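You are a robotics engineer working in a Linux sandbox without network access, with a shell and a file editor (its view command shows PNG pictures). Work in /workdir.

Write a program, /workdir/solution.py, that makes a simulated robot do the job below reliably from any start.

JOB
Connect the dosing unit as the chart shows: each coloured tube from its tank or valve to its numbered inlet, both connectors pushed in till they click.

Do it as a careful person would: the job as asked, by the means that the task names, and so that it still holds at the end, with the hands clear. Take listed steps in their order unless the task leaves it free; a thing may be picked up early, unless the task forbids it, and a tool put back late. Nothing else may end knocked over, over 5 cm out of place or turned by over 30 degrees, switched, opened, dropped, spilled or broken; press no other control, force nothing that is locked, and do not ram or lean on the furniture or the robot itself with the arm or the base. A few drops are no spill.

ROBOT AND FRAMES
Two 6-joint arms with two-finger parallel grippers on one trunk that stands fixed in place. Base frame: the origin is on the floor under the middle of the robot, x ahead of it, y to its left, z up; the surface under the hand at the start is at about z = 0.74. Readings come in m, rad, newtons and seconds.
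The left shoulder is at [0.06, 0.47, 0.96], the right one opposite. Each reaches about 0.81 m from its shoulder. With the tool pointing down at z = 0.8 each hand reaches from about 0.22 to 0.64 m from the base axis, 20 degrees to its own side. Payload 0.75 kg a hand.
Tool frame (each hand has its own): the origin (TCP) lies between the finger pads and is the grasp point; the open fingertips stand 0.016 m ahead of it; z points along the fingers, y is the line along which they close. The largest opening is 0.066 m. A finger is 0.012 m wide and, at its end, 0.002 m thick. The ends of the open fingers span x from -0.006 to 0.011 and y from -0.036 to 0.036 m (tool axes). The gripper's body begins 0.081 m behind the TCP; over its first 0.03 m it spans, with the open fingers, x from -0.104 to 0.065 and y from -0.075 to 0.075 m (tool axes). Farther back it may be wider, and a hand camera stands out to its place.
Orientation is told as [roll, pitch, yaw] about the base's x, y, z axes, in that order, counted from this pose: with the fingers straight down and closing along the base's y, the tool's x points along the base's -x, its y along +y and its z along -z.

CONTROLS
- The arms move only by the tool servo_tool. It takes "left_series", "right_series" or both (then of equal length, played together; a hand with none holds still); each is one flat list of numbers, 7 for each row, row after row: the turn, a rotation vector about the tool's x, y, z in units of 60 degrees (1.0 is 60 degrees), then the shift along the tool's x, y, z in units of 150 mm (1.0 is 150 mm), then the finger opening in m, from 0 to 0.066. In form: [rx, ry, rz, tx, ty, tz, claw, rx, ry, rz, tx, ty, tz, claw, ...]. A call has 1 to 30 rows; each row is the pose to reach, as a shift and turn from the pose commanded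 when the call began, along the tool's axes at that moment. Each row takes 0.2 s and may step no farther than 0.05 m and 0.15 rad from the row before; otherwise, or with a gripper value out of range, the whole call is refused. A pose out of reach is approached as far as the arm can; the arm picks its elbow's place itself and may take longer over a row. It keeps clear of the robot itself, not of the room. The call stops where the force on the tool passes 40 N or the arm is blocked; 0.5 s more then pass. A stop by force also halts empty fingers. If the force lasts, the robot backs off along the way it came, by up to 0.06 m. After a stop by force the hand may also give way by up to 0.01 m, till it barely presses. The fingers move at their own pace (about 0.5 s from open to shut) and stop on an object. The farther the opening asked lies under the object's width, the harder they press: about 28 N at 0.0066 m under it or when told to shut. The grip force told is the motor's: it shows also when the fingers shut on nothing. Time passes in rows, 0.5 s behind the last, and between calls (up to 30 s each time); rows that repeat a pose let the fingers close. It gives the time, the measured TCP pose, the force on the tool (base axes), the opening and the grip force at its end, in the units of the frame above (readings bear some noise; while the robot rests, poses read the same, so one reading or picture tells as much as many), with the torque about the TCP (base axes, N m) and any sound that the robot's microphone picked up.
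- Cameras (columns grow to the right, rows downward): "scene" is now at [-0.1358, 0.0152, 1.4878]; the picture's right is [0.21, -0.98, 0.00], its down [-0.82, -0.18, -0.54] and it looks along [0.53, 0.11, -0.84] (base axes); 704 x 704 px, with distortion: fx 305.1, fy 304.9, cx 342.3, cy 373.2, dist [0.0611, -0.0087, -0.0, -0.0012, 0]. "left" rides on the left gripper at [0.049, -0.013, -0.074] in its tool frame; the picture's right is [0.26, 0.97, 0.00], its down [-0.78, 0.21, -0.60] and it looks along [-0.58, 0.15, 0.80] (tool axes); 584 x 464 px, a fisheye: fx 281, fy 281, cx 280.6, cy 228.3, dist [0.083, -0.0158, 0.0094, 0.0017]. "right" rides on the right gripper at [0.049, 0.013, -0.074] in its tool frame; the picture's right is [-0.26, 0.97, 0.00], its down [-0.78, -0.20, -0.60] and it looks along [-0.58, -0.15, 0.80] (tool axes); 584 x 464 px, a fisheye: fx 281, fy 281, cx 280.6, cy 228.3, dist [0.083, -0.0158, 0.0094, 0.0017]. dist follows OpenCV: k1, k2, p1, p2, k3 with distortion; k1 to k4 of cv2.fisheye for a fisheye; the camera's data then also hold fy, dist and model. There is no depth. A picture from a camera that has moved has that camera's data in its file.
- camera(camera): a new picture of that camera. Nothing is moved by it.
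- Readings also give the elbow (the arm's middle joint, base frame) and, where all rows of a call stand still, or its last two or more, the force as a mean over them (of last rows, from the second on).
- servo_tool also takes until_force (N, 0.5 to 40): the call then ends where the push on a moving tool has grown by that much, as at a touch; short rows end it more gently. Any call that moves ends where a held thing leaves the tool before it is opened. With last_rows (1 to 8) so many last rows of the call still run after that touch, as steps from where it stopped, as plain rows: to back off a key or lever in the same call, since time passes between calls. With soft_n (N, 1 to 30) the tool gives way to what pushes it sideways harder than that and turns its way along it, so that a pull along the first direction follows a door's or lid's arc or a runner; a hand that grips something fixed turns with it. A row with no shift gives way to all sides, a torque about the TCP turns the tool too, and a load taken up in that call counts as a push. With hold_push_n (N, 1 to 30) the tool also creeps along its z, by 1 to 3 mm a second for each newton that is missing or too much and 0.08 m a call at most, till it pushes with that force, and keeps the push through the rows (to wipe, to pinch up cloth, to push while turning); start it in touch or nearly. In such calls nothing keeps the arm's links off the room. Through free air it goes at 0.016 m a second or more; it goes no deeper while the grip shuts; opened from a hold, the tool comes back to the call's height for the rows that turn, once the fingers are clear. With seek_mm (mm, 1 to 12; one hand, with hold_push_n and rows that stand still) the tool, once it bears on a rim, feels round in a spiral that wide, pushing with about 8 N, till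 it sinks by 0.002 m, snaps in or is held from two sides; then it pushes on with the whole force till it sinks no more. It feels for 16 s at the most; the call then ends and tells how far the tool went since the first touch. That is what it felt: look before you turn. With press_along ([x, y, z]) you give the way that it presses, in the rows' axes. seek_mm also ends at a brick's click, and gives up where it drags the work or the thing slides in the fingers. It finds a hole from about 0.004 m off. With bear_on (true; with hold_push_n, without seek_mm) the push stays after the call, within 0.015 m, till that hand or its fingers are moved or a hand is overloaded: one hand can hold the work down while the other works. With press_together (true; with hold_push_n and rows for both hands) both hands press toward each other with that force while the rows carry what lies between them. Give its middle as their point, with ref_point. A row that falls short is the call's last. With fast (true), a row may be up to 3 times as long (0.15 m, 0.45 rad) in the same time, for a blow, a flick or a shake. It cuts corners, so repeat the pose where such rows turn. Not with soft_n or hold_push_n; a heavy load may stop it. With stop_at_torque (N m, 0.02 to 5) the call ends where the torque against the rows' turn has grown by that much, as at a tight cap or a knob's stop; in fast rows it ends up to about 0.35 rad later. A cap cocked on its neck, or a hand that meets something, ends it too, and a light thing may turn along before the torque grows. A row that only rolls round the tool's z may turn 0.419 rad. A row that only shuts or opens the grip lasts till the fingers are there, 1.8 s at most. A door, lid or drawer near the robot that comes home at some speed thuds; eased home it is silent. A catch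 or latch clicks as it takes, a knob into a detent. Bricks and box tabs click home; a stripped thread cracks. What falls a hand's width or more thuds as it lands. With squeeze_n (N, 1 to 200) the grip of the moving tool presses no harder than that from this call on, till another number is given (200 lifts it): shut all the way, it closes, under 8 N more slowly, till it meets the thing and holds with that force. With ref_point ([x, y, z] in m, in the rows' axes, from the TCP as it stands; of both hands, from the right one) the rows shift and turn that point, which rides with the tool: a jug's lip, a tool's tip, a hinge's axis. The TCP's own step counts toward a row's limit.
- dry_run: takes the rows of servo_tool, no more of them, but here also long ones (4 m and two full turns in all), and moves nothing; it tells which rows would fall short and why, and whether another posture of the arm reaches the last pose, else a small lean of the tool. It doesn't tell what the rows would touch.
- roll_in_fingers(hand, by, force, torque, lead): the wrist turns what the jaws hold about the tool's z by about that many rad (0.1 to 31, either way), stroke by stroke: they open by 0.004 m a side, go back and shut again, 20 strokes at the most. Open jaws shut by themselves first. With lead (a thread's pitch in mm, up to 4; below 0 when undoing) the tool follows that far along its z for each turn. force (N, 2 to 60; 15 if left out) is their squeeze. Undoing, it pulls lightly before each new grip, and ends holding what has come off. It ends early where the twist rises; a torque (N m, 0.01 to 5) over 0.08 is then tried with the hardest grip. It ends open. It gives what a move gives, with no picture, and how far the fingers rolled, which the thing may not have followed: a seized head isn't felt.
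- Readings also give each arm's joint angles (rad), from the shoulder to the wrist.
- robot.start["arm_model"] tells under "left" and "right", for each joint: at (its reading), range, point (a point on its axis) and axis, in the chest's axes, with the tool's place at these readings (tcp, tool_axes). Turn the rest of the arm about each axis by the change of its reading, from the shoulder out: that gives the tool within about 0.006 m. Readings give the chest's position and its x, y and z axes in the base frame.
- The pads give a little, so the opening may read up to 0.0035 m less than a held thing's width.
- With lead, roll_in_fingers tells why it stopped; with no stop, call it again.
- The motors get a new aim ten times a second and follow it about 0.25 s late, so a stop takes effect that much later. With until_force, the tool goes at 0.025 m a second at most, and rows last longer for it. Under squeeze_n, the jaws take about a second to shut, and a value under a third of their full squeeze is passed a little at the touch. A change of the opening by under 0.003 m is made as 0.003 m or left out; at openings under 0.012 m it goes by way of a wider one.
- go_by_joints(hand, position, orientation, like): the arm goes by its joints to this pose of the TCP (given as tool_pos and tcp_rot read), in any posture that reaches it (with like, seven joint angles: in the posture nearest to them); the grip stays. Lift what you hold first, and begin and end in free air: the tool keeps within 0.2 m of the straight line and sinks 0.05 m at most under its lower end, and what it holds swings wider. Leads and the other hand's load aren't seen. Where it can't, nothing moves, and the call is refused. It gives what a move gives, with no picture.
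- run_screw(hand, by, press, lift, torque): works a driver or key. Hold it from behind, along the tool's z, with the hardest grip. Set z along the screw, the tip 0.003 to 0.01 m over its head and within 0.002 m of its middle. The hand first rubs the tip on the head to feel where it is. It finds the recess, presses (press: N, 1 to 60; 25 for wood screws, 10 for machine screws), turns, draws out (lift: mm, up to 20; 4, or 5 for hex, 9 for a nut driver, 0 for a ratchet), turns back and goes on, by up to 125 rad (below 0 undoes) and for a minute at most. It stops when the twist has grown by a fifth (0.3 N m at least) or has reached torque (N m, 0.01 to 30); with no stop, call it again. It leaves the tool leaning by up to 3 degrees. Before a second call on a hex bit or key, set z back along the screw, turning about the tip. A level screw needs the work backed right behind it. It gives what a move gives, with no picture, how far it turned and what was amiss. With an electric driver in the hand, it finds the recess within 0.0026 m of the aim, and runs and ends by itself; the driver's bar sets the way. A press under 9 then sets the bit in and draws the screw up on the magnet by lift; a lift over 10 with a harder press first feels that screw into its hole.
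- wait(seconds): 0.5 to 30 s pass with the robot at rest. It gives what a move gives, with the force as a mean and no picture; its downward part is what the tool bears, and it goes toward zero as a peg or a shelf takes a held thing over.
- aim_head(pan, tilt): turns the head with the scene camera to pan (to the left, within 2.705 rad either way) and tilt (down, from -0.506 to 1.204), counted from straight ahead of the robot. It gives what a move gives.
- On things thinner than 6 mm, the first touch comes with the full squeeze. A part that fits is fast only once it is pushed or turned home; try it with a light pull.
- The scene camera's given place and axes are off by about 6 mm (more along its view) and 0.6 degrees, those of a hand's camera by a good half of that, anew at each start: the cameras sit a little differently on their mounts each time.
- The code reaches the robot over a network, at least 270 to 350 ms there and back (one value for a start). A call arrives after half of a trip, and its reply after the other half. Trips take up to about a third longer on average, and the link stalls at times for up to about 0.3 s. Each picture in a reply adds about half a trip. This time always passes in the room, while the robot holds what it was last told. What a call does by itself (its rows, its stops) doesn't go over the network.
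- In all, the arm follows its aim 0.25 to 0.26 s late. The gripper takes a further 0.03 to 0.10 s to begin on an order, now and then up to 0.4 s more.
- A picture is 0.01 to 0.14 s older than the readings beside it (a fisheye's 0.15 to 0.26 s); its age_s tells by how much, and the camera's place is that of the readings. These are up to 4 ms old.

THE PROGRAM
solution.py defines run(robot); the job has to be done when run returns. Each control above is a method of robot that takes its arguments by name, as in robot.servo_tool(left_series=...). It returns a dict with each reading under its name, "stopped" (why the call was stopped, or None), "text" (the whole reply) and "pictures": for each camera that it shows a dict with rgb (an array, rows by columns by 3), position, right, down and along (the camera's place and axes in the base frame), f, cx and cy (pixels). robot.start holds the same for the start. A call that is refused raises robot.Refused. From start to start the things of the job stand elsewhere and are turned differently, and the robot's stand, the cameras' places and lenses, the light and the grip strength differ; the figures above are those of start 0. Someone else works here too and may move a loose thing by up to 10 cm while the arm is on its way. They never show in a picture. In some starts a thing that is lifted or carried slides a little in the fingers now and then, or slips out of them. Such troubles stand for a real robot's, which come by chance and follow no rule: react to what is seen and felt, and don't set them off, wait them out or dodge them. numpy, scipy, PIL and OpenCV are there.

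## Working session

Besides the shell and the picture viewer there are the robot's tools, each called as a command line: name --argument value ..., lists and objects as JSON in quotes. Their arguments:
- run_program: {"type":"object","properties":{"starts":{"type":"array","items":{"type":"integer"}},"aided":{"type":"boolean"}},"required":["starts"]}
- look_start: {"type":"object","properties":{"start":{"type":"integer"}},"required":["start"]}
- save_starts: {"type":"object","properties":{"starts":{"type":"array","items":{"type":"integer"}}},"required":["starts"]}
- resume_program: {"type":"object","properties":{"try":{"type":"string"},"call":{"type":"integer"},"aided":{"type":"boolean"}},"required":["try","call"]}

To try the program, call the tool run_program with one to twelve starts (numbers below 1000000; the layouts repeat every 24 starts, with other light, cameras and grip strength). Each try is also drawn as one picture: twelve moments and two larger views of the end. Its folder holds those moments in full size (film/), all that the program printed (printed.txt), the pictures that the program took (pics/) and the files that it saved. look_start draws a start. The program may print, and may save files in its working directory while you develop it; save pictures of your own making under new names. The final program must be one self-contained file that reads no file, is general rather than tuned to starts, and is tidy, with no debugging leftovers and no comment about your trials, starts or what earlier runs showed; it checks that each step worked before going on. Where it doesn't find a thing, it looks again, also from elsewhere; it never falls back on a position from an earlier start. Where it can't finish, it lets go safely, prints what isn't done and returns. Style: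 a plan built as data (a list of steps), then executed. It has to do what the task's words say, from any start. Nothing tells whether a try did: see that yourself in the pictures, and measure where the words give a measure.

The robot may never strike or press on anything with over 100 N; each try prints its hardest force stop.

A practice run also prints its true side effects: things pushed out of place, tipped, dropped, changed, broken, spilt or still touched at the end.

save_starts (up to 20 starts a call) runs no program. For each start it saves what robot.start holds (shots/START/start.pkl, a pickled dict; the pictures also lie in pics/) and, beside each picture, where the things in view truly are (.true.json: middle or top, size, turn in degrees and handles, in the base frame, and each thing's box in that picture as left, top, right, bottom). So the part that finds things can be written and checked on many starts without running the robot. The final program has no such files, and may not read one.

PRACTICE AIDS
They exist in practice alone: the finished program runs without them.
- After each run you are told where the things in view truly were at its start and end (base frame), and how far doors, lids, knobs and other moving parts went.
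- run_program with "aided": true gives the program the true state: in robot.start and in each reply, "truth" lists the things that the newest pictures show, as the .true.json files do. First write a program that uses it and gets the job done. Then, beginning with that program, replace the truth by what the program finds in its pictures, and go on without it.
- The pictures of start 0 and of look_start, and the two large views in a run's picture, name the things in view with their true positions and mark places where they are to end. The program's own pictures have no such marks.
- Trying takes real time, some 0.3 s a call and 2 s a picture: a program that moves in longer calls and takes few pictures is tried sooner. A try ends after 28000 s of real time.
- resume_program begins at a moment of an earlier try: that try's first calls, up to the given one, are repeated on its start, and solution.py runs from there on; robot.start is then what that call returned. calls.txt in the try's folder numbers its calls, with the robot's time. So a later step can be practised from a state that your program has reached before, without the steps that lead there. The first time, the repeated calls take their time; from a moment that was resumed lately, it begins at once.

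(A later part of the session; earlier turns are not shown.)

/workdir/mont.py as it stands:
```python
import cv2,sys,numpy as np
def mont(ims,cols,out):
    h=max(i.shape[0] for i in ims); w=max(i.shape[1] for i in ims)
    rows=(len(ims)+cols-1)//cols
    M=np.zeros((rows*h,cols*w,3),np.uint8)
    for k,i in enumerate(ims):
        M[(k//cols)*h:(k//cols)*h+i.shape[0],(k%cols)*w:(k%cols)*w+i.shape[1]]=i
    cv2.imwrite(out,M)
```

```bash
cd /workdir
mkdir -p src; cat > src/motion.py <<'E'
# ---------------------------------------------------------------- geometry and arms

X, Y, Z = np.eye(3)
FINGERS_DOWN = np.diag([-1.0, 1.0, -1.0])
JOINTS = [0, 1, 3, 4, 5, 6]
STIFFNESS = np.array([58.0, 270.0, 270.0, 70.0, 130.0, 30.0])     # N m / rad


def unit(v):
    return v / (np.linalg.norm(v, axis=-1, keepdims=True) + 1e-12)


def turn(rotvec):
    return Rotation.from_rotvec(rotvec).as_matrix()


def rotvec(matrix):
    return Rotation.from_matrix(matrix).as_rotvec()


def attitude(heading, pitch, lean=0.0):
    """Tool axes: fingers pitched forward, leaned about the heading, then headed (degrees)."""
    h, p, l = np.radians([heading, pitch, lean])
    return turn(Z * h) @ turn(X * l) @ turn(-Y * p) @ FINGERS_DOWN


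class Kinematics:
    def __init__(self, model, chest, chest_axes):
        self.zero = np.array(model["at"])[JOINTS]
        self.limits = np.array(model["range"])[JOINTS]
        self.points = np.array(model["point"])[JOINTS] @ chest_axes + chest
        self.axes = unit(np.array(model["axis"])[JOINTS] @ chest_axes)
        self.tcp = np.array(model["tcp"]) @ chest_axes + chest
        self.tool = Rotation.from_matrix((np.array(model["tool_axes"]) @ chest_axes).T).as_matrix()

    def forward(self, q):
        """TCP position, tool axes and Jacobian at these joint angles."""
        rot, shift, axes, points = np.eye(3), np.zeros(3), [], []
        for step, point, axis in zip(turn(self.axes * (q - self.zero)[:, None]), self.points, self.axes):
            axes.append(rot @ axis)
            points.append(rot @ point + shift)
            shift = shift + rot @ (point - step @ point)
            rot = rot @ step
        pos, axes = rot @ self.tcp + shift, np.array(axes)
        return pos, rot @ self.tool, np.vstack([np.cross(axes, pos - np.array(points)).T, axes.T])

    def inverse(self, pos, rot, q):
        """Joint angles near q for this pose, or None."""
        for _ in range(40):
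            p, r, jac = self.forward(q)
            miss = np.r_[pos - p, rotvec(rot @ r.T)]
            if np.abs(miss).max() < 2e-5:
                return q
            dq = np.linalg.solve(jac.T @ jac + 1e-5 * np.eye(6), jac.T @ miss)
            q = q + dq * min(1.0, 0.35 / np.abs(dq).max())
        return None
E
python3 - <<'E'
s='''import numpy as np, pickle
from scipy.spatial.transform import Rotation
'''+open('/workdir/src/motion.py').read()+'''
LOG=[]
class Arm:
    def __init__(s,robot,side):
        s.robot=robot;s.side=side;st=robot.start
        s.kin=Kinematics(st['arm_model'][side],np.array(st['chest position']),np.array(st['chest axes']))
        s.read(st);s.cmd=(s.pos,s.rot);s.w=.066
        s.lag=np.array([[2.5,8,9,4,4,3],[-2.5,-19,-8,-4,-4,-3]])*1e-3
    def read(s,o):
        s.pos=np.array(o[s.side+'_tool_pos']);s.rot=Rotation.from_euler('xyz',o[s.side+'_tcp_rot']).as_matrix()@FINGERS_DOWN
        s.q=s.kin.inverse(s.pos,s.rot,np.array(o[s.side+'_joint angles'])[JOINTS])
        s.force=np.array(o.get(s.side+'_mean force',o[s.side+'_wrist_force']))
    def send(s,poses,w=None,**kw):
        s.w=s.w if w is None else w;p0,R0=s.cmd;rows=[]
        for p,R in poses: rows+=[*(rotvec(R0.T@R)/np.radians(60)),*(R0.T@(p-p0)/.15),s.w]
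        o=s.robot.servo_tool(**{s.side+'_series':[float(x) for x in rows]},**kw);s.read(o)
        s.cmd=(s.pos,s.rot) if o['stopped'] else poses[-1]
        o['cmd']=(s.side,)+tuple(s.cmd);LOG.append(o)
        for k in o:
            if k.startswith(('stopped in','heard')) or 'reach' in k: print('  !!',k,o[k])
        return o
    def go(s,p,R=None,w=None,step=.04,hold=0,**kw):
        p0,R0=s.cmd;R=R0 if R is None else R;d=np.array(p)-p0;rv=rotvec(R@R0.T)
        n=int(max(1,np.ceil(np.linalg.norm(d)/step),np.ceil(np.linalg.norm(rv)/.13)))
        return s.send([(p0+d*k/n,turn(rv*k/n)@R0) for k in list(range(1,n+1))+[n]*hold],w,**kw)
    def fine(s,p,R,**kw):
        q0=s.q;qd=s.kin.inverse(p,R,q0);dq=qd-q0
        qc=qd+np.where(dq>0,s.lag[0],s.lag[1])*np.clip(np.abs(dq)/.002,0,1)
        o=s.go(*s.kin.forward(qc)[:2],**kw)
        for j in range(6):
            if abs(s.q[j]-q0[j])>.004 and j<3: k=0 if s.q[j]>q0[j] else 1;s.lag[k,j]+=.6*(qc[j]-s.q[j]-s.lag[k,j])
        print('   miss',(s.pos-p)*1e3,'dq',dq*1e3,'e',(qc-s.q)*1e3)
        return o
def run(robot):
    np.set_printoptions(precision=1,suppress=True,linewidth=200)
    LOG.append(robot.start)
    A={k:Arm(robot,k) for k in('left','right')}
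    for k,sg in(('left',1),('right',-1)):
        o=robot.go_by_joints(hand=k,position=[.3,.42*sg,.95],orientation=[0,0,0]);A[k].read(o);A[k].cmd=(np.array([.3,.42*sg,.95]),FINGERS_DOWN)
        print([l for l in o['text'].split('\\n') if not l.startswith(('left_','right_','chest','head'))],o[k+'_tool_pos'],o[k+'_tcp_rot'])
    def conn(c,col,near):
        o=robot.camera(camera=c);LOG.append(o)
        t=min((x for x in o['truth'] if x['name']==col+' connector'),key=lambda x:np.linalg.norm(np.array(x['centre'])-near))
        print('   truth',t['centre'],t['yaw']+90,t['tilt']);return t
    E={'left':(turn(np.radians([-1.8,1,2.7])),np.array([2.3,5.9,-4.9])*1e-3),'right':(turn(np.radians([-3.2,-2.5,5])),np.array([-1.5,5,3])*1e-3)}
    for side,col,near,hy,P,lean in [('left','purple',.067,.005,22,-15),('right','purple',-.005,-.037,22,10),('left','pink',.12,.089,15,-10)]:
        L=A[side];D,d=E[side];H=np.array([.5257,hy,.7858])
        t=conn('scene',col,[.45,near,.75]);C=np.array(t['centre']);yaw=t['yaw']+90
        a=turn(Z*np.radians(yaw))@X
        G=C-a*.007+[0,0,.009]-d;RG=D.T@attitude(yaw,P)
        L.go(G+[0,0,.06],RG,w=.036);conn(side,col,C)
        L.fine(G+[0,0,.015],RG);conn(side,col,C);L.fine(G,RG,step=.005);conn(side,col,C)
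        L.go(L.cmd[0],w=0,hold=3)
        L.go(L.cmd[0]+[-.01,0,.05]);conn(side,col,C)
        RI=D.T@attitude(0,P,lean)
        L.go(H-[.029+.045,0,0]+[-.007,0,.009]-d,RI)
        t=conn(side,col,H);RI=turn(-Z*np.radians(t['yaw']+90))@L.rot
        for gap in (.03,.02,.011,.004):
            L.fine(L.pos+D.T@(H-[.029+gap,0,0]-t['centre']),RI,step=.005);t=conn(side,col,H)
        L.fine(L.pos+D.T@(H-[.026,0,0]-t['centre']),RI,step=.003);conn(side,col,H)
        u=D.T@X
        for f in (5,10,13,16,19,22,25,28):
            q0=L.kin.inverse(L.pos+u*.002,RI,L.q);e=L.kin.forward(q0)[2].T@np.r_[u*f,0,0,0]/STIFFNESS
            o=L.go(*L.kin.forward(q0+e)[:2],step=.01,hold=2)
            print(f,'F',L.force,o[side+'_moment'],'e',e*1e3,'off',np.linalg.norm(L.cmd[0]-L.pos)*1e3);conn(side,col,H)
            if o['stopped'] or 'heard' in o: break
        L.go(L.pos,L.rot,step=.02)
        L.go(L.cmd[0],w=.028,hold=2)
        L.go(L.cmd[0]+[-.02,0,.06]);conn(side,col,H)
        L.go([0.3,0.42*(1 if side=='left' else -1),0.95],attitude(0,0))
    conn('scene',col,H)
    pickle.dump(LOG,open('log.pkl','wb'))
'''
open('/workdir/solution.py','w').write(s)
E
```

```text
(no output)
```

run_program --starts '[0]' --aided true

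```text
start 0: the program crashed; ended at 72 s after 60 calls; force stops 4, the hardest at 40 N; side effects: ds purple tube is still touched; ds purple tube b does not stay where it was left; ds purple tube a does not stay where it was left; picture: runs/011_start0/film.png
truly, at the start (base frame, m): green tube middle [0.308, -0.241, 0.743]; green connector middle [0.439, -0.217, 0.748], turned -95.0 degrees; green connector middle [0.432, -0.289, 0.748], turned -95.0 degrees; pink tube middle [0.335, 0.169, 0.743]; pink connector middle [0.466, 0.192, 0.748], turned -96.0 degrees; pink connector middle [0.459, 0.121, 0.748], turned -96.0 degrees; blue tube middle [0.322, 0.347, 0.743]; blue connector middle [0.455, 0.346, 0.748], turned -106.0 degrees; blue connector middle [0.435, 0.277, 0.748], turned -106.0 degrees; yellow tube middle [0.337, -0.13, 0.743]; yellow connector middle [0.465, -0.096, 0.748], turned -91.0 degrees; yellow connector middle [0.464, -0.168, 0.748], turned -91.0 degrees; purple tube middle [0.322, 0.029, 0.743]; purple connector middle [0.45, 0.067, 0.748], turned -89.0 degrees; purple connector middle [0.451, -0.005, 0.748], turned -89.0 degrees; return spring middle [0.386, 0.51, 0.751], turned -90.0 degrees
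truly, at the end (base frame, m): green tube middle [0.308, -0.241, 0.743]; green connector middle [0.439, -0.217, 0.748], turned -95.0 degrees; green connector middle [0.432, -0.289, 0.748], turned -95.0 degrees; pink tube middle [0.335, 0.169, 0.743]; pink connector middle [0.466, 0.192, 0.748], turned -96.0 degrees; pink connector middle [0.459, 0.121, 0.748], turned -96.0 degrees; blue tube middle [0.322, 0.347, 0.743]; blue connector middle [0.455, 0.346, 0.748], turned -106.0 degrees; blue connector middle [0.435, 0.277, 0.748], turned -106.0 degrees; yellow tube middle [0.337, -0.13, 0.743]; yellow connector middle [0.465, -0.096, 0.748], turned -91.0 degrees; yellow connector middle [0.464, -0.168, 0.748], turned -91.0 degrees; purple tube middle [0.377, -0.031, 0.785]; purple connector middle [0.504, 0.001, 0.787], turned -80.0 degrees; purple connector middle [0.482, -0.04, 0.815], turned -90.0 degrees; push cap middle [0.306, 0.53, 0.758], turned -90.0 degrees
3   5.6]
   truth [0.474, -0.01, 0.748] 19.0 90
   truth [0.479, -0.018, 0.768] 3.0 84
   truth [0.506, 0.003, 0.785] 4.0 93
  !! stopped in row 5 (right hand) the force on the tool passed its limit at 40 N (the readings are from after the stop); the commanded pose is now the measured one
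   miss [36.5 36.7  8.7] dq [  34.4 -143.4  286.  -124.7 -109.3  224.5] e [  27.7 -120.1  236.9 -107.2  -66.1  188.1]
   truth [0.505, 0.002, 0.786] 7.0 90
  !! stopped in row 9 (right hand) the force on the tool passed its limit at 40 N (the readings are from after the stop); the commanded pose is now the measured one
   miss [32.4 27.9 18.8] dq [  17.  -109.6  211.   -83.4  -40.7  155.8] e [  43.5 -118.3  268.5  -44.1   26.9  115.3]
   truth [0.505, 0.002, 0.786] 8.0 89
  !! stopped in row 7 (right hand) the force on the tool passed its limit at 40 N (the readings are from after the stop); the commanded pose is now the measured one
   miss [23.  36.3  5.7] dq [ -3.3 -77.6 124.6  -4.6  58.   48.8] e [  23.1 -165.   324.1    5.4   84.6   50.6]
   truth [0.505, 0.001, 0.787] 9.0 89
  !! stopped in row 7 (right hand) the force on the tool passed its limit at 40 N (the readings are from after the stop); the commanded pose is now the measured one
   miss [14.9 33.4  6.7] dq [-14.9 -56.7  81.6  24.7  94.1  20. ] e [  13.2 -177.8  339.6   36.7  113.1   24.8]
   truth [0.504, 0.001, 0.787] 10.0 88
Traceback (most recent call last):
  File "solution.py", line 118, in run
    L.fine(L.pos+D.T@(H-[.026,0,0]-t['centre']),RI,step=.003);conn(side,col,H)
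    ~~~~~~^^^^^^^^^^^^^^^^^^^^^^^^^^^^^^^^^^^^^^^^^^^^^^^^^^^
  File "solution.py", line 87, in fine
    o=s.go(*s.kin.forward(qc)[:2],**kw)
  File "solution.py", line 83, in go
    return s.send([(p0+d*k/n,turn(rv*k/n)@R0) for k in list(range(1,n+1))+[n]*hold],w,**kw)
           ~~~~~~^^^^^^^^^^^^^^^^^^^^^^^^^^^^^^^^^^^^^^^^^^^^^^^^^^^^^^^^^^^^^^^^^^^^^^^^^^
  File "solution.py", line 74, in send
    o=s.robot.servo_tool(**{s.side+'_series':[float(x) for x in rows]},**kw);s.read(o)
Refused: series must be a list of 7 to 210 entries
```

```bash
cd /workdir; cp solution.py exp4.py; head -48 runs/011_start0/printed.txt | cut -c1-250
```

```text
['t: 1.8'] [0.2995, 0.4192, 0.9463] [0.003, 0.019, -0.002]
['t: 3.9'] [0.2993, -0.4186, 0.9463] [-0.002, 0.021, -0.003]
   truth [0.45, 0.067, 0.748] 1.0 90
   truth [0.45, 0.067, 0.748] 1.0 90
   miss [-3.6  2.6 -9.3] dq [ -4.9  76.2 -10.5 -37.8 -77.5  52.4] e [-4.6 -8.  -8.5 -8.  -9.6  3. ]
   truth [0.45, 0.067, 0.748] 1.0 90
   miss [-2.   1.6 -2.9] dq [ -2.1  14.   -1.8 -16.3 -31.3  17.7] e [ -3.7  -7.3  -4.4  -9.8 -15.8   9.3]
   truth [0.45, 0.067, 0.748] 1.0 90
   truth [0.44, 0.067, 0.786] 2.0 90
   truth [0.449, 0.004, 0.778] 1.0 89
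   miss [-2.9  2.6 -5.1] dq [-29.3  18.6 -68.   41.1  37.  -82.3] e [ -3.5  -7.6 -16.    2.7   3.1  -8.4]
   truth [0.462, 0.006, 0.782] 0.0 89
   miss [-0.5  0.6 -0.2] dq [-19.1  22.6 -56.2  14.3  15.6 -36.8] e [-2.5 -7.2 -9.6 -0.6 -3.2  1.6]
   truth [0.476, 0.005, 0.785] 0.0 89
   miss [-0.7  1.9 -1.8] dq [-12.8  19.  -39.6   8.1  11.8 -20.3] e [ -0.7  -6.9 -14.7  -1.1   1.2   0. ]
   truth [0.485, 0.006, 0.785] 0.0 89
   miss [-1.6  0.3 -0.8] dq [ -8.4  17.  -34.8   3.7   8.6 -14.8] e [ -2.4  -7.4 -12.6  -1.2  -3.   -0.2]
   truth [0.491, 0.005, 0.785] 0.0 89
   miss [-2.5 -1.3 -0.5] dq [-10.5  17.7 -36.5   3.9   9.5 -15. ] e [ -5.4 -10.6  -5.1  -2.8  -8.9  -1.2]
   truth [0.497, 0.003, 0.785] 0.0 89
5 F [-9.6  4.5  6.5] [0.0, -0.07, 0.05] e [-38.5  -2.3  -3.8  -7.7  -4.    0. ] off 26.57269117183993
   truth [0.498, 0.004, 0.784] 0.0 91
10 F [-8.8 -2.6  2.4] [-0.02, 0.1, -0.16] e [-76.8  -4.6  -7.7 -15.4  -8.1   0. ] off 48.56001361393054
   truth [0.502, 0.005, 0.784] -2.0 95
13 F [-14.   -0.1   4.6] [0.06, 0.16, -0.08] e [-99.5  -6.1 -10.  -20.  -10.7   0. ] off 67.2216276895196
   truth [0.504, 0.005, 0.784] -2.0 95
16 F [-14.4  -2.9   2.9] [0.1, 0.06, -0.18] e [-122.5   -7.5  -12.3  -24.6  -13.2    0. ] off 81.31223420853395
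   truth [0.506, 0.005, 0.784] -2.0 95
  !! stopped in row 3 (left hand) the arm was blocked; the commanded pose is now the measured one
19 F [ 0.7 -2.   5. ] [0.12, 0.11, 0.09] e [-145.3   -8.9  -14.6  -29.2  -15.8    0. ] off 0.0
   truth [0.506, 0.005, 0.784] -1.0 95
   truth [0.506, 0.005, 0.784] -1.0 95
   truth [0.454, -0.006, 0.748] 22.0 90
   truth [0.454, -0.006, 0.748] 22.0 90
   miss [ 1.4 -2.3 -5.2] dq [   3.9   64.1   15.8  -34.8 -106.6   36.5] e [  7.8  -6.6  22.9 -12.2 -17.1  11.4]
   truth [0.473, -0.012, 0.748] 18.0 90
   miss [ 3.7 -0.3  7.8] dq [  5.3  14.6  11.5 -15.  -39.2  17.7] e [  7.2   8.2  19.9  -6.7 -21.3   5.6]
   truth [0.474, -0.01, 0.748] 19.0 90
   truth [0.479, -0.018, 0.768] 3.0 84
   truth [0.506, 0.003, 0.785] 4.0 93
  !! stopped in row 5 (right hand) the force on the tool passed its limit at 40 N (the readings are from after the stop); the commanded pose is now the measured one
   miss [36.5 36.7  8.7] dq [  34.4 -143.4  286.  -124.7 -109.3  224.5] e [  27.7 -120.1  236.9 -107.2  -66.1  188.1]
   truth [0.505, 0.002, 0.786] 7.0 90
  !! stopped in row 9 (right hand) the force on the tool passed its limit at 40 N (the readings are from after the stop); the commanded pose is now the measured one
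   miss [32.4 27.9 18.8] dq [  17.  -109.6  211.   -83.4  -40.7  155.8] e [  43.5 -118.3  268.5  -44.1   26.9  115.3]
   truth [0.505, 0.002, 0.786] 8.0 89
  !! stopped in row 7 (right hand) the force on the tool passed its limit at 40 N (the readings are from after the stop); the commanded pose is now the measured one
   miss [23.  36.3  5.7] dq [ -3.3 -77.6 124.6  -4.6  58.   48.8] e [  23.1 -165.   324.1    5.4   84.6   50.6]
```

```bash
cd /workdir
python3 -c "
from mont import *
import glob
f=sorted(glob.glob('runs/011_start0/pics/*_right.png'))[1:4]
g=sorted(glob.glob('runs/011_start0/pics/*_left.png'))
ims=[cv2.rotate(cv2.imread(x),cv2.ROTATE_180) for x in f+[g[6],g[9],g[-1]]]
mont(ims,3,'v/a.png')
"
```

```text
(no output)
```

View /workdir/v/a.png

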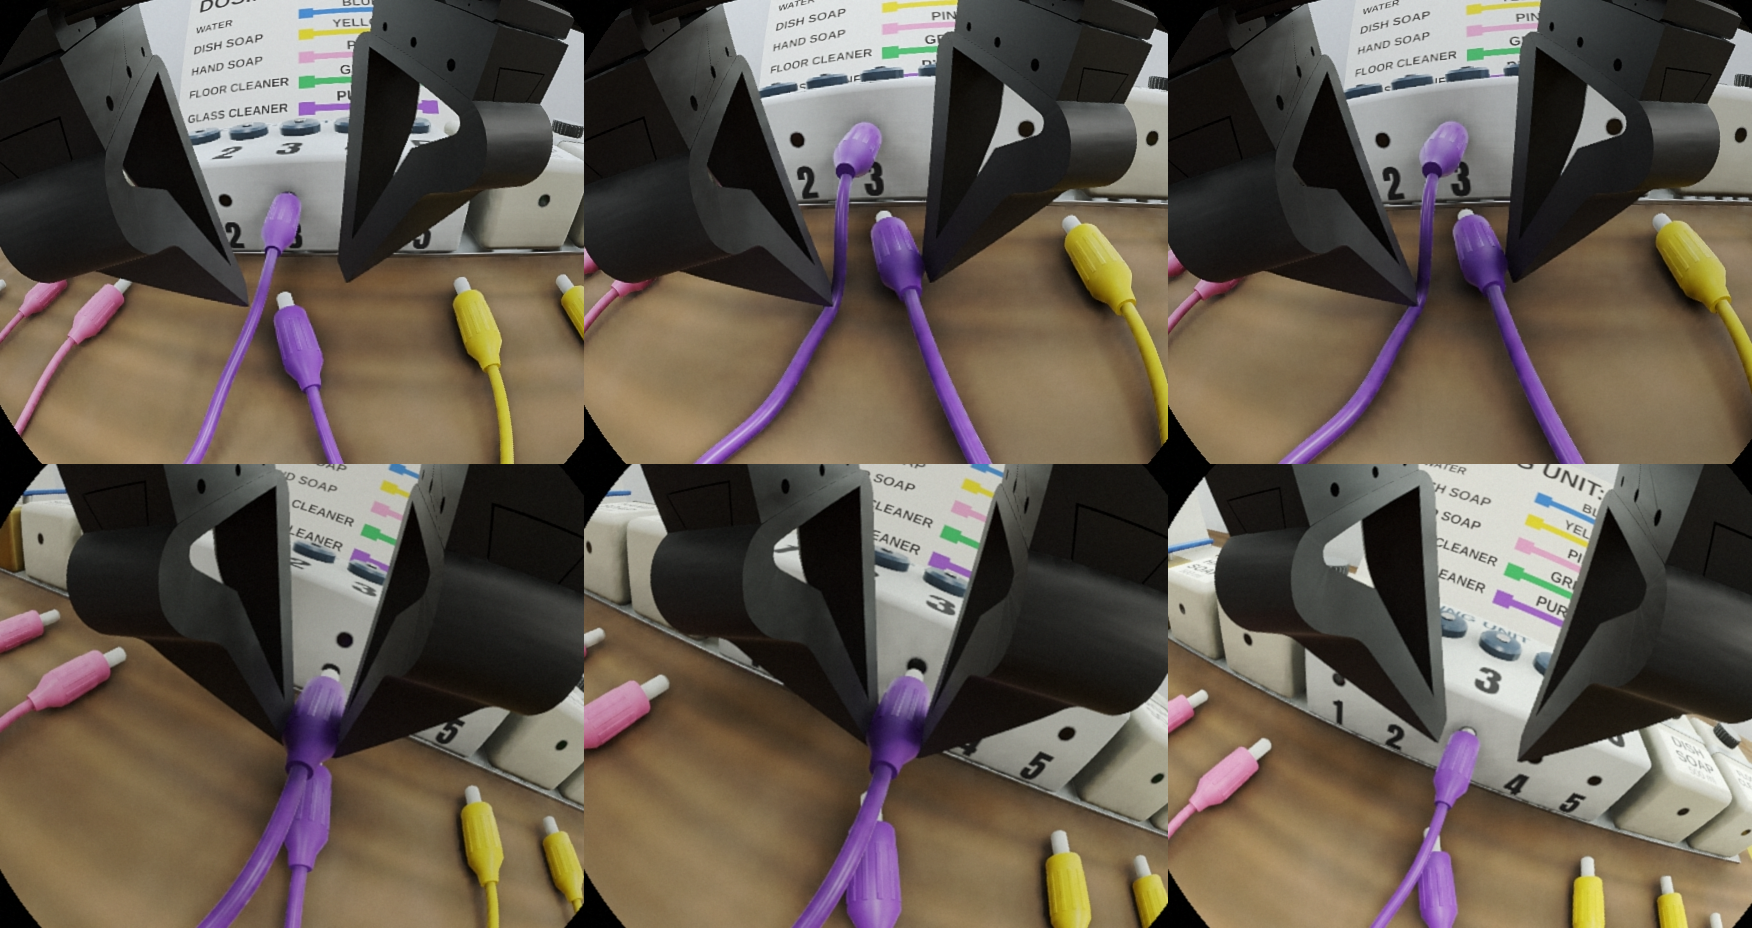

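```bash
cd /workdir
python3 - <<'E'
s=open('exp4.py').read()
s=s[:s.index('def run(robot)')]+'''
def run(robot):
    LOG.append(robot.start)
    A={k:Arm(robot,k) for k in('left','right')}
    for k,sg in(('left',1),('right',-1)):
        o=robot.go_by_joints(hand=k,position=[.33,.27*sg,.96],orientation=[0,-.4,0]);A[k].read(o);A[k].cmd=(A[k].pos,A[k].rot)
    def pic(k):
        o=robot.camera(camera=k)
        if k!='scene':o['pose']=(k,A[k].pos,A[k].rot,A[k].q,A[k].w)
        LOG.append(o)
    robot.aim_head(pan=0,tilt=.85);pic('scene')
    for k,sg in(('left',1),('right',-1)):
        L=A[k]
        for p,h,P,l,w in [([.37,.2,.95],-15,25,0,.066),([.42,.10,.89],0,35,0,.066),([.43,.06,.86],0,35,-20,.03),([.42,.1,.88],30,35,0,.016),([.42,.25,.88],-40,30,0,.03),([.44,.25,.87],0,25,0,.066),([.35,.27,.96],-20,25,0,.066)]:
            L.go(np.array(p)*[1,sg,1],attitude(h*sg,P,l*sg),w=w,hold=1);pic(k)
    pickle.dump(LOG,open('log.pkl','wb'))
'''
open('solution.py','w').write(s)
E
```

```text
(no output)
```

run_program --starts '[0,4,6,8,15,23]' --aided true

```text
start 0: the program ran to its end; ended at 43 s after 32 calls; force stops 0; side effects: none; picture: runs/012_start0/film.png
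truly, at the start (base frame, m): green tube middle [0.308, -0.241, 0.743]; green connector middle [0.439, -0.217, 0.748], turned -95.0 degrees; green connector middle [0.432, -0.289, 0.748], turned -95.0 degrees; pink tube middle [0.335, 0.169, 0.743]; pink connector middle [0.466, 0.192, 0.748], turned -96.0 degrees; pink connector middle [0.459, 0.121, 0.748], turned -96.0 degrees; blue tube middle [0.322, 0.347, 0.743]; blue connector middle [0.455, 0.346, 0.748], turned -106.0 degrees; blue connector middle [0.435, 0.277, 0.748], turned -106.0 degrees; yellow tube middle [0.337, -0.13, 0.743]; yellow connector middle [0.465, -0.096, 0.748], turned -91.0 degrees; yellow connector middle [0.464, -0.168, 0.748], turned -91.0 degrees; purple tube middle [0.322, 0.029, 0.743]; purple connector middle [0.45, 0.067, 0.748], turned -89.0 degrees; purple connector middle [0.451, -0.005, 0.748], turned -89.0 degrees; return spring middle [0.386, 0.51, 0.751], turned -90.0 degrees
truly, at the end (base frame, m): green tube middle [0.308, -0.241, 0.743]; green connector middle [0.439, -0.217, 0.748], turned -95.0 degrees; green connector middle [0.432, -0.289, 0.748], turned -95.0 degrees; pink tube middle [0.335, 0.169, 0.743]; pink connector middle [0.466, 0.192, 0.748], turned -96.0 degrees; pink connector middle [0.459, 0.121, 0.748], turned -96.0 degrees; blue tube middle [0.322, 0.347, 0.743]; blue connector middle [0.455, 0.346, 0.748], turned -106.0 degrees; blue connector middle [0.435, 0.277, 0.748], turned -106.0 degrees; yellow tube middle [0.337, -0.13, 0.743]; yellow connector middle [0.465, -0.096, 0.748], turned -91.0 degrees; yellow connector middle [0.464, -0.168, 0.748], turned -91.0 degrees; purple tube middle [0.322, 0.029, 0.743]; purple connector middle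 [0.45, 0.067, 0.748], turned -89.0 degrees; purple connector middle [0.451, -0.005, 0.748], turned -89.0 degrees; cup peg middle [0.416, -0.431, 0.792], turned -90.0 degrees

start 4: the program ran to its end; ended at 41 s after 32 calls; force stops 0; side effects: none; picture: runs/012_start4/film.png
truly, at the start (base frame, m): green tube middle [0.326, -0.393, 0.743]; green connector middle [0.414, -0.293, 0.748], turned -57.0 degrees; green connector middle [0.453, -0.353, 0.748], turned -57.0 degrees; pink tube middle [0.305, 0.075, 0.743]; pink connector middle [0.438, 0.082, 0.748], turned -103.0 degrees; pink connector middle [0.422, 0.011, 0.748], turned -103.0 degrees; blue tube middle [0.313, 0.251, 0.743]; blue connector middle [0.446, 0.261, 0.748], turned -102.0 degrees; blue connector middle [0.431, 0.19, 0.748], turned -102.0 degrees; yellow tube middle [0.312, -0.151, 0.745]; yellow connector middle [0.445, -0.164, 0.748], turned -111.0 degrees; yellow connector middle [0.418, -0.231, 0.748], turned -112.0 degrees; purple tube middle [0.324, -0.08, 0.745]; purple connector middle [0.449, -0.045, 0.748], turned -90.0 degrees; purple connector middle [0.454, -0.115, 0.749], turned -90.0 degrees; corner post middle [0.486, -0.531, 0.809], turned -90.0 degrees
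truly, at the end (base frame, m): green tube middle [0.326, -0.393, 0.743]; green connector middle [0.414, -0.293, 0.748], turned -57.0 degrees; green connector middle [0.453, -0.353, 0.748], turned -57.0 degrees; pink tube middle [0.305, 0.075, 0.743]; pink connector middle [0.438, 0.082, 0.748], turned -103.0 degrees; pink connector middle [0.422, 0.011, 0.748], turned -103.0 degrees; blue tube middle [0.313, 0.251, 0.743]; blue connector middle [0.446, 0.261, 0.748], turned -102.0 degrees; blue connector middle [0.431, 0.19, 0.748], turned -102.0 degrees; yellow tube middle [0.312, -0.151, 0.745]; yellow connector middle [0.445, -0.164, 0.748], turned -111.0 degrees; yellow connector middle [0.418, -0.231, 0.748], turned -112.0 degrees; purple tube middle [0.324, -0.08, 0.745]; purple connector middle [0.449, -0.045, 0.748], turned -90.0 degrees; purple connector middle [0.454, -0.115, 0.749], turned -90.0 degrees; return spring middle [0.386, 0.41, 0.751], turned -90.0 degrees

start 6: the program ran to its end; ended at 42 s after 32 calls; force stops 0; side effects: none; picture: runs/012_start6/film.png
truly, at the start (base frame, m): green tube middle [0.275, -0.238, 0.743]; green connector middle [0.4, -0.192, 0.748], turned -85.0 degrees; green connector middle [0.406, -0.264, 0.748], turned -85.0 degrees; pink tube middle [0.327, 0.226, 0.743]; pink connector middle [0.458, 0.203, 0.748], turned -116.0 degrees; pink connector middle [0.427, 0.138, 0.748], turned -116.0 degrees; blue tube middle [0.301, 0.386, 0.743]; blue connector middle [0.425, 0.338, 0.748], turned -127.0 degrees; blue connector middle [0.382, 0.28, 0.748], turned -127.0 degrees; yellow tube middle [0.31, -0.113, 0.743]; yellow connector middle [0.44, -0.084, 0.748], turned -93.0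 degrees; yellow connector middle [0.436, -0.156, 0.748], turned -93.0 degrees; purple tube middle [0.321, 0.072, 0.743]; purple connector middle [0.453, 0.085, 0.748], turned -100.0 degrees; purple connector middle [0.44, 0.014, 0.748], turned -100.0 degrees; return spring middle [0.386, 0.51, 0.751], turned -90.0 degrees
truly, at the end (base frame, m): green tube middle [0.275, -0.238, 0.743]; green connector middle [0.4, -0.192, 0.748], turned -85.0 degrees; green connector middle [0.406, -0.264, 0.748], turned -85.0 degrees; pink tube middle [0.327, 0.226, 0.743]; pink connector middle [0.458, 0.203, 0.748], turned -116.0 degrees; pink connector middle [0.427, 0.138, 0.748], turned -116.0 degrees; blue tube middle [0.301, 0.386, 0.743]; blue connector middle [0.425, 0.338, 0.748], turned -127.0 degrees; blue connector middle [0.382, 0.28, 0.748], turned -127.0 degrees; yellow tube middle [0.31, -0.113, 0.743]; yellow connector middle [0.44, -0.084, 0.748], turned -93.0 degrees; yellow connector middle [0.436, -0.156, 0.748], turned -93.0 degrees; purple tube middle [0.321, 0.072, 0.743]; purple connector middle [0.453, 0.085, 0.748], turned -100.0 degrees; purple connector middle [0.44, 0.014, 0.748], turned -100.0 degrees; cup peg middle [0.416, -0.431, 0.792], turned -90.0 degrees

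start 8: the program ran to its end; ended at 41 s after 32 calls; force stops 0; side effects: none; picture: runs/012_start8/film.png
truly, at the start (base frame, m): green tube middle [0.295, -0.16, 0.743]; green connector middle [0.425, -0.131, 0.748], turned -93.0 degrees; green connector middle [0.421, -0.203, 0.748], turned -93.0 degrees; pink tube middle [0.324, 0.179, 0.743]; pink connector middle [0.45, 0.222, 0.748], turned -86.0 degrees; pink connector middle [0.455, 0.15, 0.748], turned -86.0 degrees; blue tube middle [0.307, 0.363, 0.743]; blue connector middle [0.43, 0.416, 0.748], turned -82.0 degrees; blue connector middle [0.439, 0.344, 0.748], turned -82.0 degrees; yellow tube middle [0.325, 0.035, 0.745]; yellow connector middle [0.452, 0.078, 0.748], turned -87.0 degrees; yellow connector middle [0.455, 0.006, 0.748], turned -87.0 degrees; purple tube middle [0.313, 0.073, 0.743]; purple connector middle [0.44, 0.115, 0.748], turned -87.0 degrees; purple connector middle [0.443, 0.043, 0.748], turned -89.0 degrees; cup peg middle [0.416, -0.381, 0.792], turned -90.0 degrees
truly, at the end (base frame, m): green tube middle [0.295, -0.16, 0.743]; green connector middle [0.425, -0.131, 0.748], turned -93.0 degrees; green connector middle [0.421, -0.203, 0.748], turned -93.0 degrees; pink tube middle [0.324, 0.179, 0.743]; pink connector middle [0.45, 0.222, 0.748], turned -86.0 degrees; pink connector middle [0.455, 0.15, 0.748], turned -86.0 degrees; blue tube middle [0.307, 0.363, 0.743]; blue connector middle [0.43, 0.416, 0.748], turned -82.0 degrees; blue connector middle [0.439, 0.344, 0.748], turned -82.0 degrees; yellow tube middle [0.325, 0.035, 0.745]; yellow connector middle [0.452, 0.078, 0.748], turned -87.0 degrees; yellow connector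 middle [0.455, 0.006, 0.748], turned -87.0 degrees; purple tube middle [0.313, 0.073, 0.743]; purple connector middle [0.44, 0.115, 0.748], turned -87.0 degrees; purple connector middle [0.443, 0.043, 0.748], turned -89.0 degrees; cup peg middle [0.416, -0.381, 0.792], turned -90.0 degrees

start 15: the program ran to its end; ended at 43 s after 32 calls; force stops 0; side effects: none; picture: runs/012_start15/film.png
truly, at the start (base frame, m): green tube middle [0.326, -0.356, 0.743]; green connector middle [0.453, -0.317, 0.748], turned -89.0 degrees; green connector middle [0.455, -0.389, 0.748], turned -89.0 degrees; pink tube middle [0.327, 0.025, 0.745]; pink connector middle [0.448, 0.074, 0.748], turned -81.0 degrees; pink connector middle [0.457, 0.021, 0.748], turned -75.0 degrees; blue tube middle [0.312, 0.121, 0.745]; blue connector middle [0.419, 0.214, 0.748], turned -61.0 degrees; blue connector middle [0.434, 0.143, 0.748], turned -62.0 degrees; yellow tube middle [0.307, -0.134, 0.745]; yellow connector middle [0.444, -0.153, 0.748], turned -112.0 degrees; yellow connector middle [0.406, -0.216, 0.748], turned -110.0 degrees; purple tube middle [0.314, -0.102, 0.745]; purple connector middle [0.413, -0.027, 0.748], turned -73.0 degrees; purple connector middle [0.452, -0.083, 0.749], turned -69.0 degrees; cup peg middle [0.416, -0.531, 0.792], turned -90.0 degrees
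truly, at the end (base frame, m): green tube middle [0.326, -0.356, 0.743]; green connector middle [0.453, -0.317, 0.748], turned -89.0 degrees; green connector middle [0.455, -0.389, 0.748], turned -89.0 degrees; pink tube middle [0.327, 0.025, 0.745]; pink connector middle [0.448, 0.074, 0.748], turned -81.0 degrees; pink connector middle [0.457, 0.021, 0.748], turned -75.0 degrees; blue tube middle [0.312, 0.121, 0.745]; blue connector middle [0.419, 0.214, 0.748], turned -61.0 degrees; blue connector middle [0.434, 0.143, 0.748], turned -62.0 degrees; yellow tube middle [0.307, -0.134, 0.745]; yellow connector middle [0.444, -0.153, 0.748], turned -112.0 degrees; yellow connector middle [0.406, -0.216, 0.748], turned -110.0 degrees; purple tube middle [0.314, -0.102, 0.745]; purple connector middle [0.413, -0.027, 0.748], turned -73.0 degrees; purple connector middle [0.452, -0.083, 0.749], turned -69.0 degrees; return spring middle [0.386, 0.41, 0.751], turned -90.0 degrees

start 23: the program ran to its end; ended at 44 s after 32 calls; force stops 0; side effects: none; picture: runs/012_start23/film.png
truly, at the start (base frame, m): green tube middle [0.333, -0.306, 0.743]; green connector middle [0.439, -0.225, 0.748], turned -68.0 degrees; green connector middle [0.465, -0.292, 0.748], turned -68.0 degrees; pink tube middle [0.288, 0.106, 0.744]; pink connector middle [0.39, 0.192, 0.748], turned -65.0 degrees; pink connector middle [0.421, 0.126, 0.749], turned -66.0 degrees; blue tube middle [0.336, 0.228, 0.743]; blue connector middle [0.425, 0.321, 0.748], turned -54.0 degrees; blue connector middle [0.468, 0.263, 0.748], turned -54.0 degrees; yellow tube middle [0.309, -0.125, 0.743]; yellow connector middle [0.422, -0.054, 0.748], turned -73.0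 degrees; yellow connector middle [0.442, -0.123, 0.748], turned -73.0 degrees; purple tube middle [0.286, 0.075, 0.745]; purple connector middle [0.438, 0.063, 0.748], turned -102.0 degrees; purple connector middle [0.366, -0.019, 0.748], turned -116.0 degrees; cup peg middle [0.416, -0.431, 0.792], turned -90.0 degrees
truly, at the end (base frame, m): green tube middle [0.333, -0.306, 0.743]; green connector middle [0.439, -0.225, 0.748], turned -68.0 degrees; green connector middle [0.465, -0.292, 0.748], turned -68.0 degrees; pink tube middle [0.288, 0.106, 0.744]; pink connector middle [0.39, 0.192, 0.748], turned -65.0 degrees; pink connector middle [0.421, 0.126, 0.749], turned -66.0 degrees; blue tube middle [0.336, 0.228, 0.743]; blue connector middle [0.425, 0.321, 0.748], turned -54.0 degrees; blue connector middle [0.468, 0.263, 0.748], turned -54.0 degrees; yellow tube middle [0.309, -0.125, 0.743]; yellow connector middle [0.422, -0.054, 0.748], turned -73.0 degrees; yellow connector middle [0.442, -0.123, 0.748], turned -73.0 degrees; purple tube middle [0.286, 0.075, 0.745]; purple connector middle [0.438, 0.063, 0.748], turned -102.0 degrees; purple connector middle [0.366, -0.019, 0.748], turned -116.0 degrees; cup peg middle [0.416, -0.431, 0.792], turned -90.0 degrees
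```

```bash
cd /workdir; python3 -c "
from mont import *
import glob
ims=[]
for s,k,i in [(6,'left',1),(23,'right',1),(4,'left',2),(15,'right',7),(8,'left',4),(23,'right',3)]:
    ims.append(cv2.rotate(cv2.imread(sorted(glob.glob(f'runs/012_start{s}/pics/*_{k}.png'))[i]),cv2.ROTATE_180))
mont(ims,3,'v/a.png')
"
```

```text
(no output)
```

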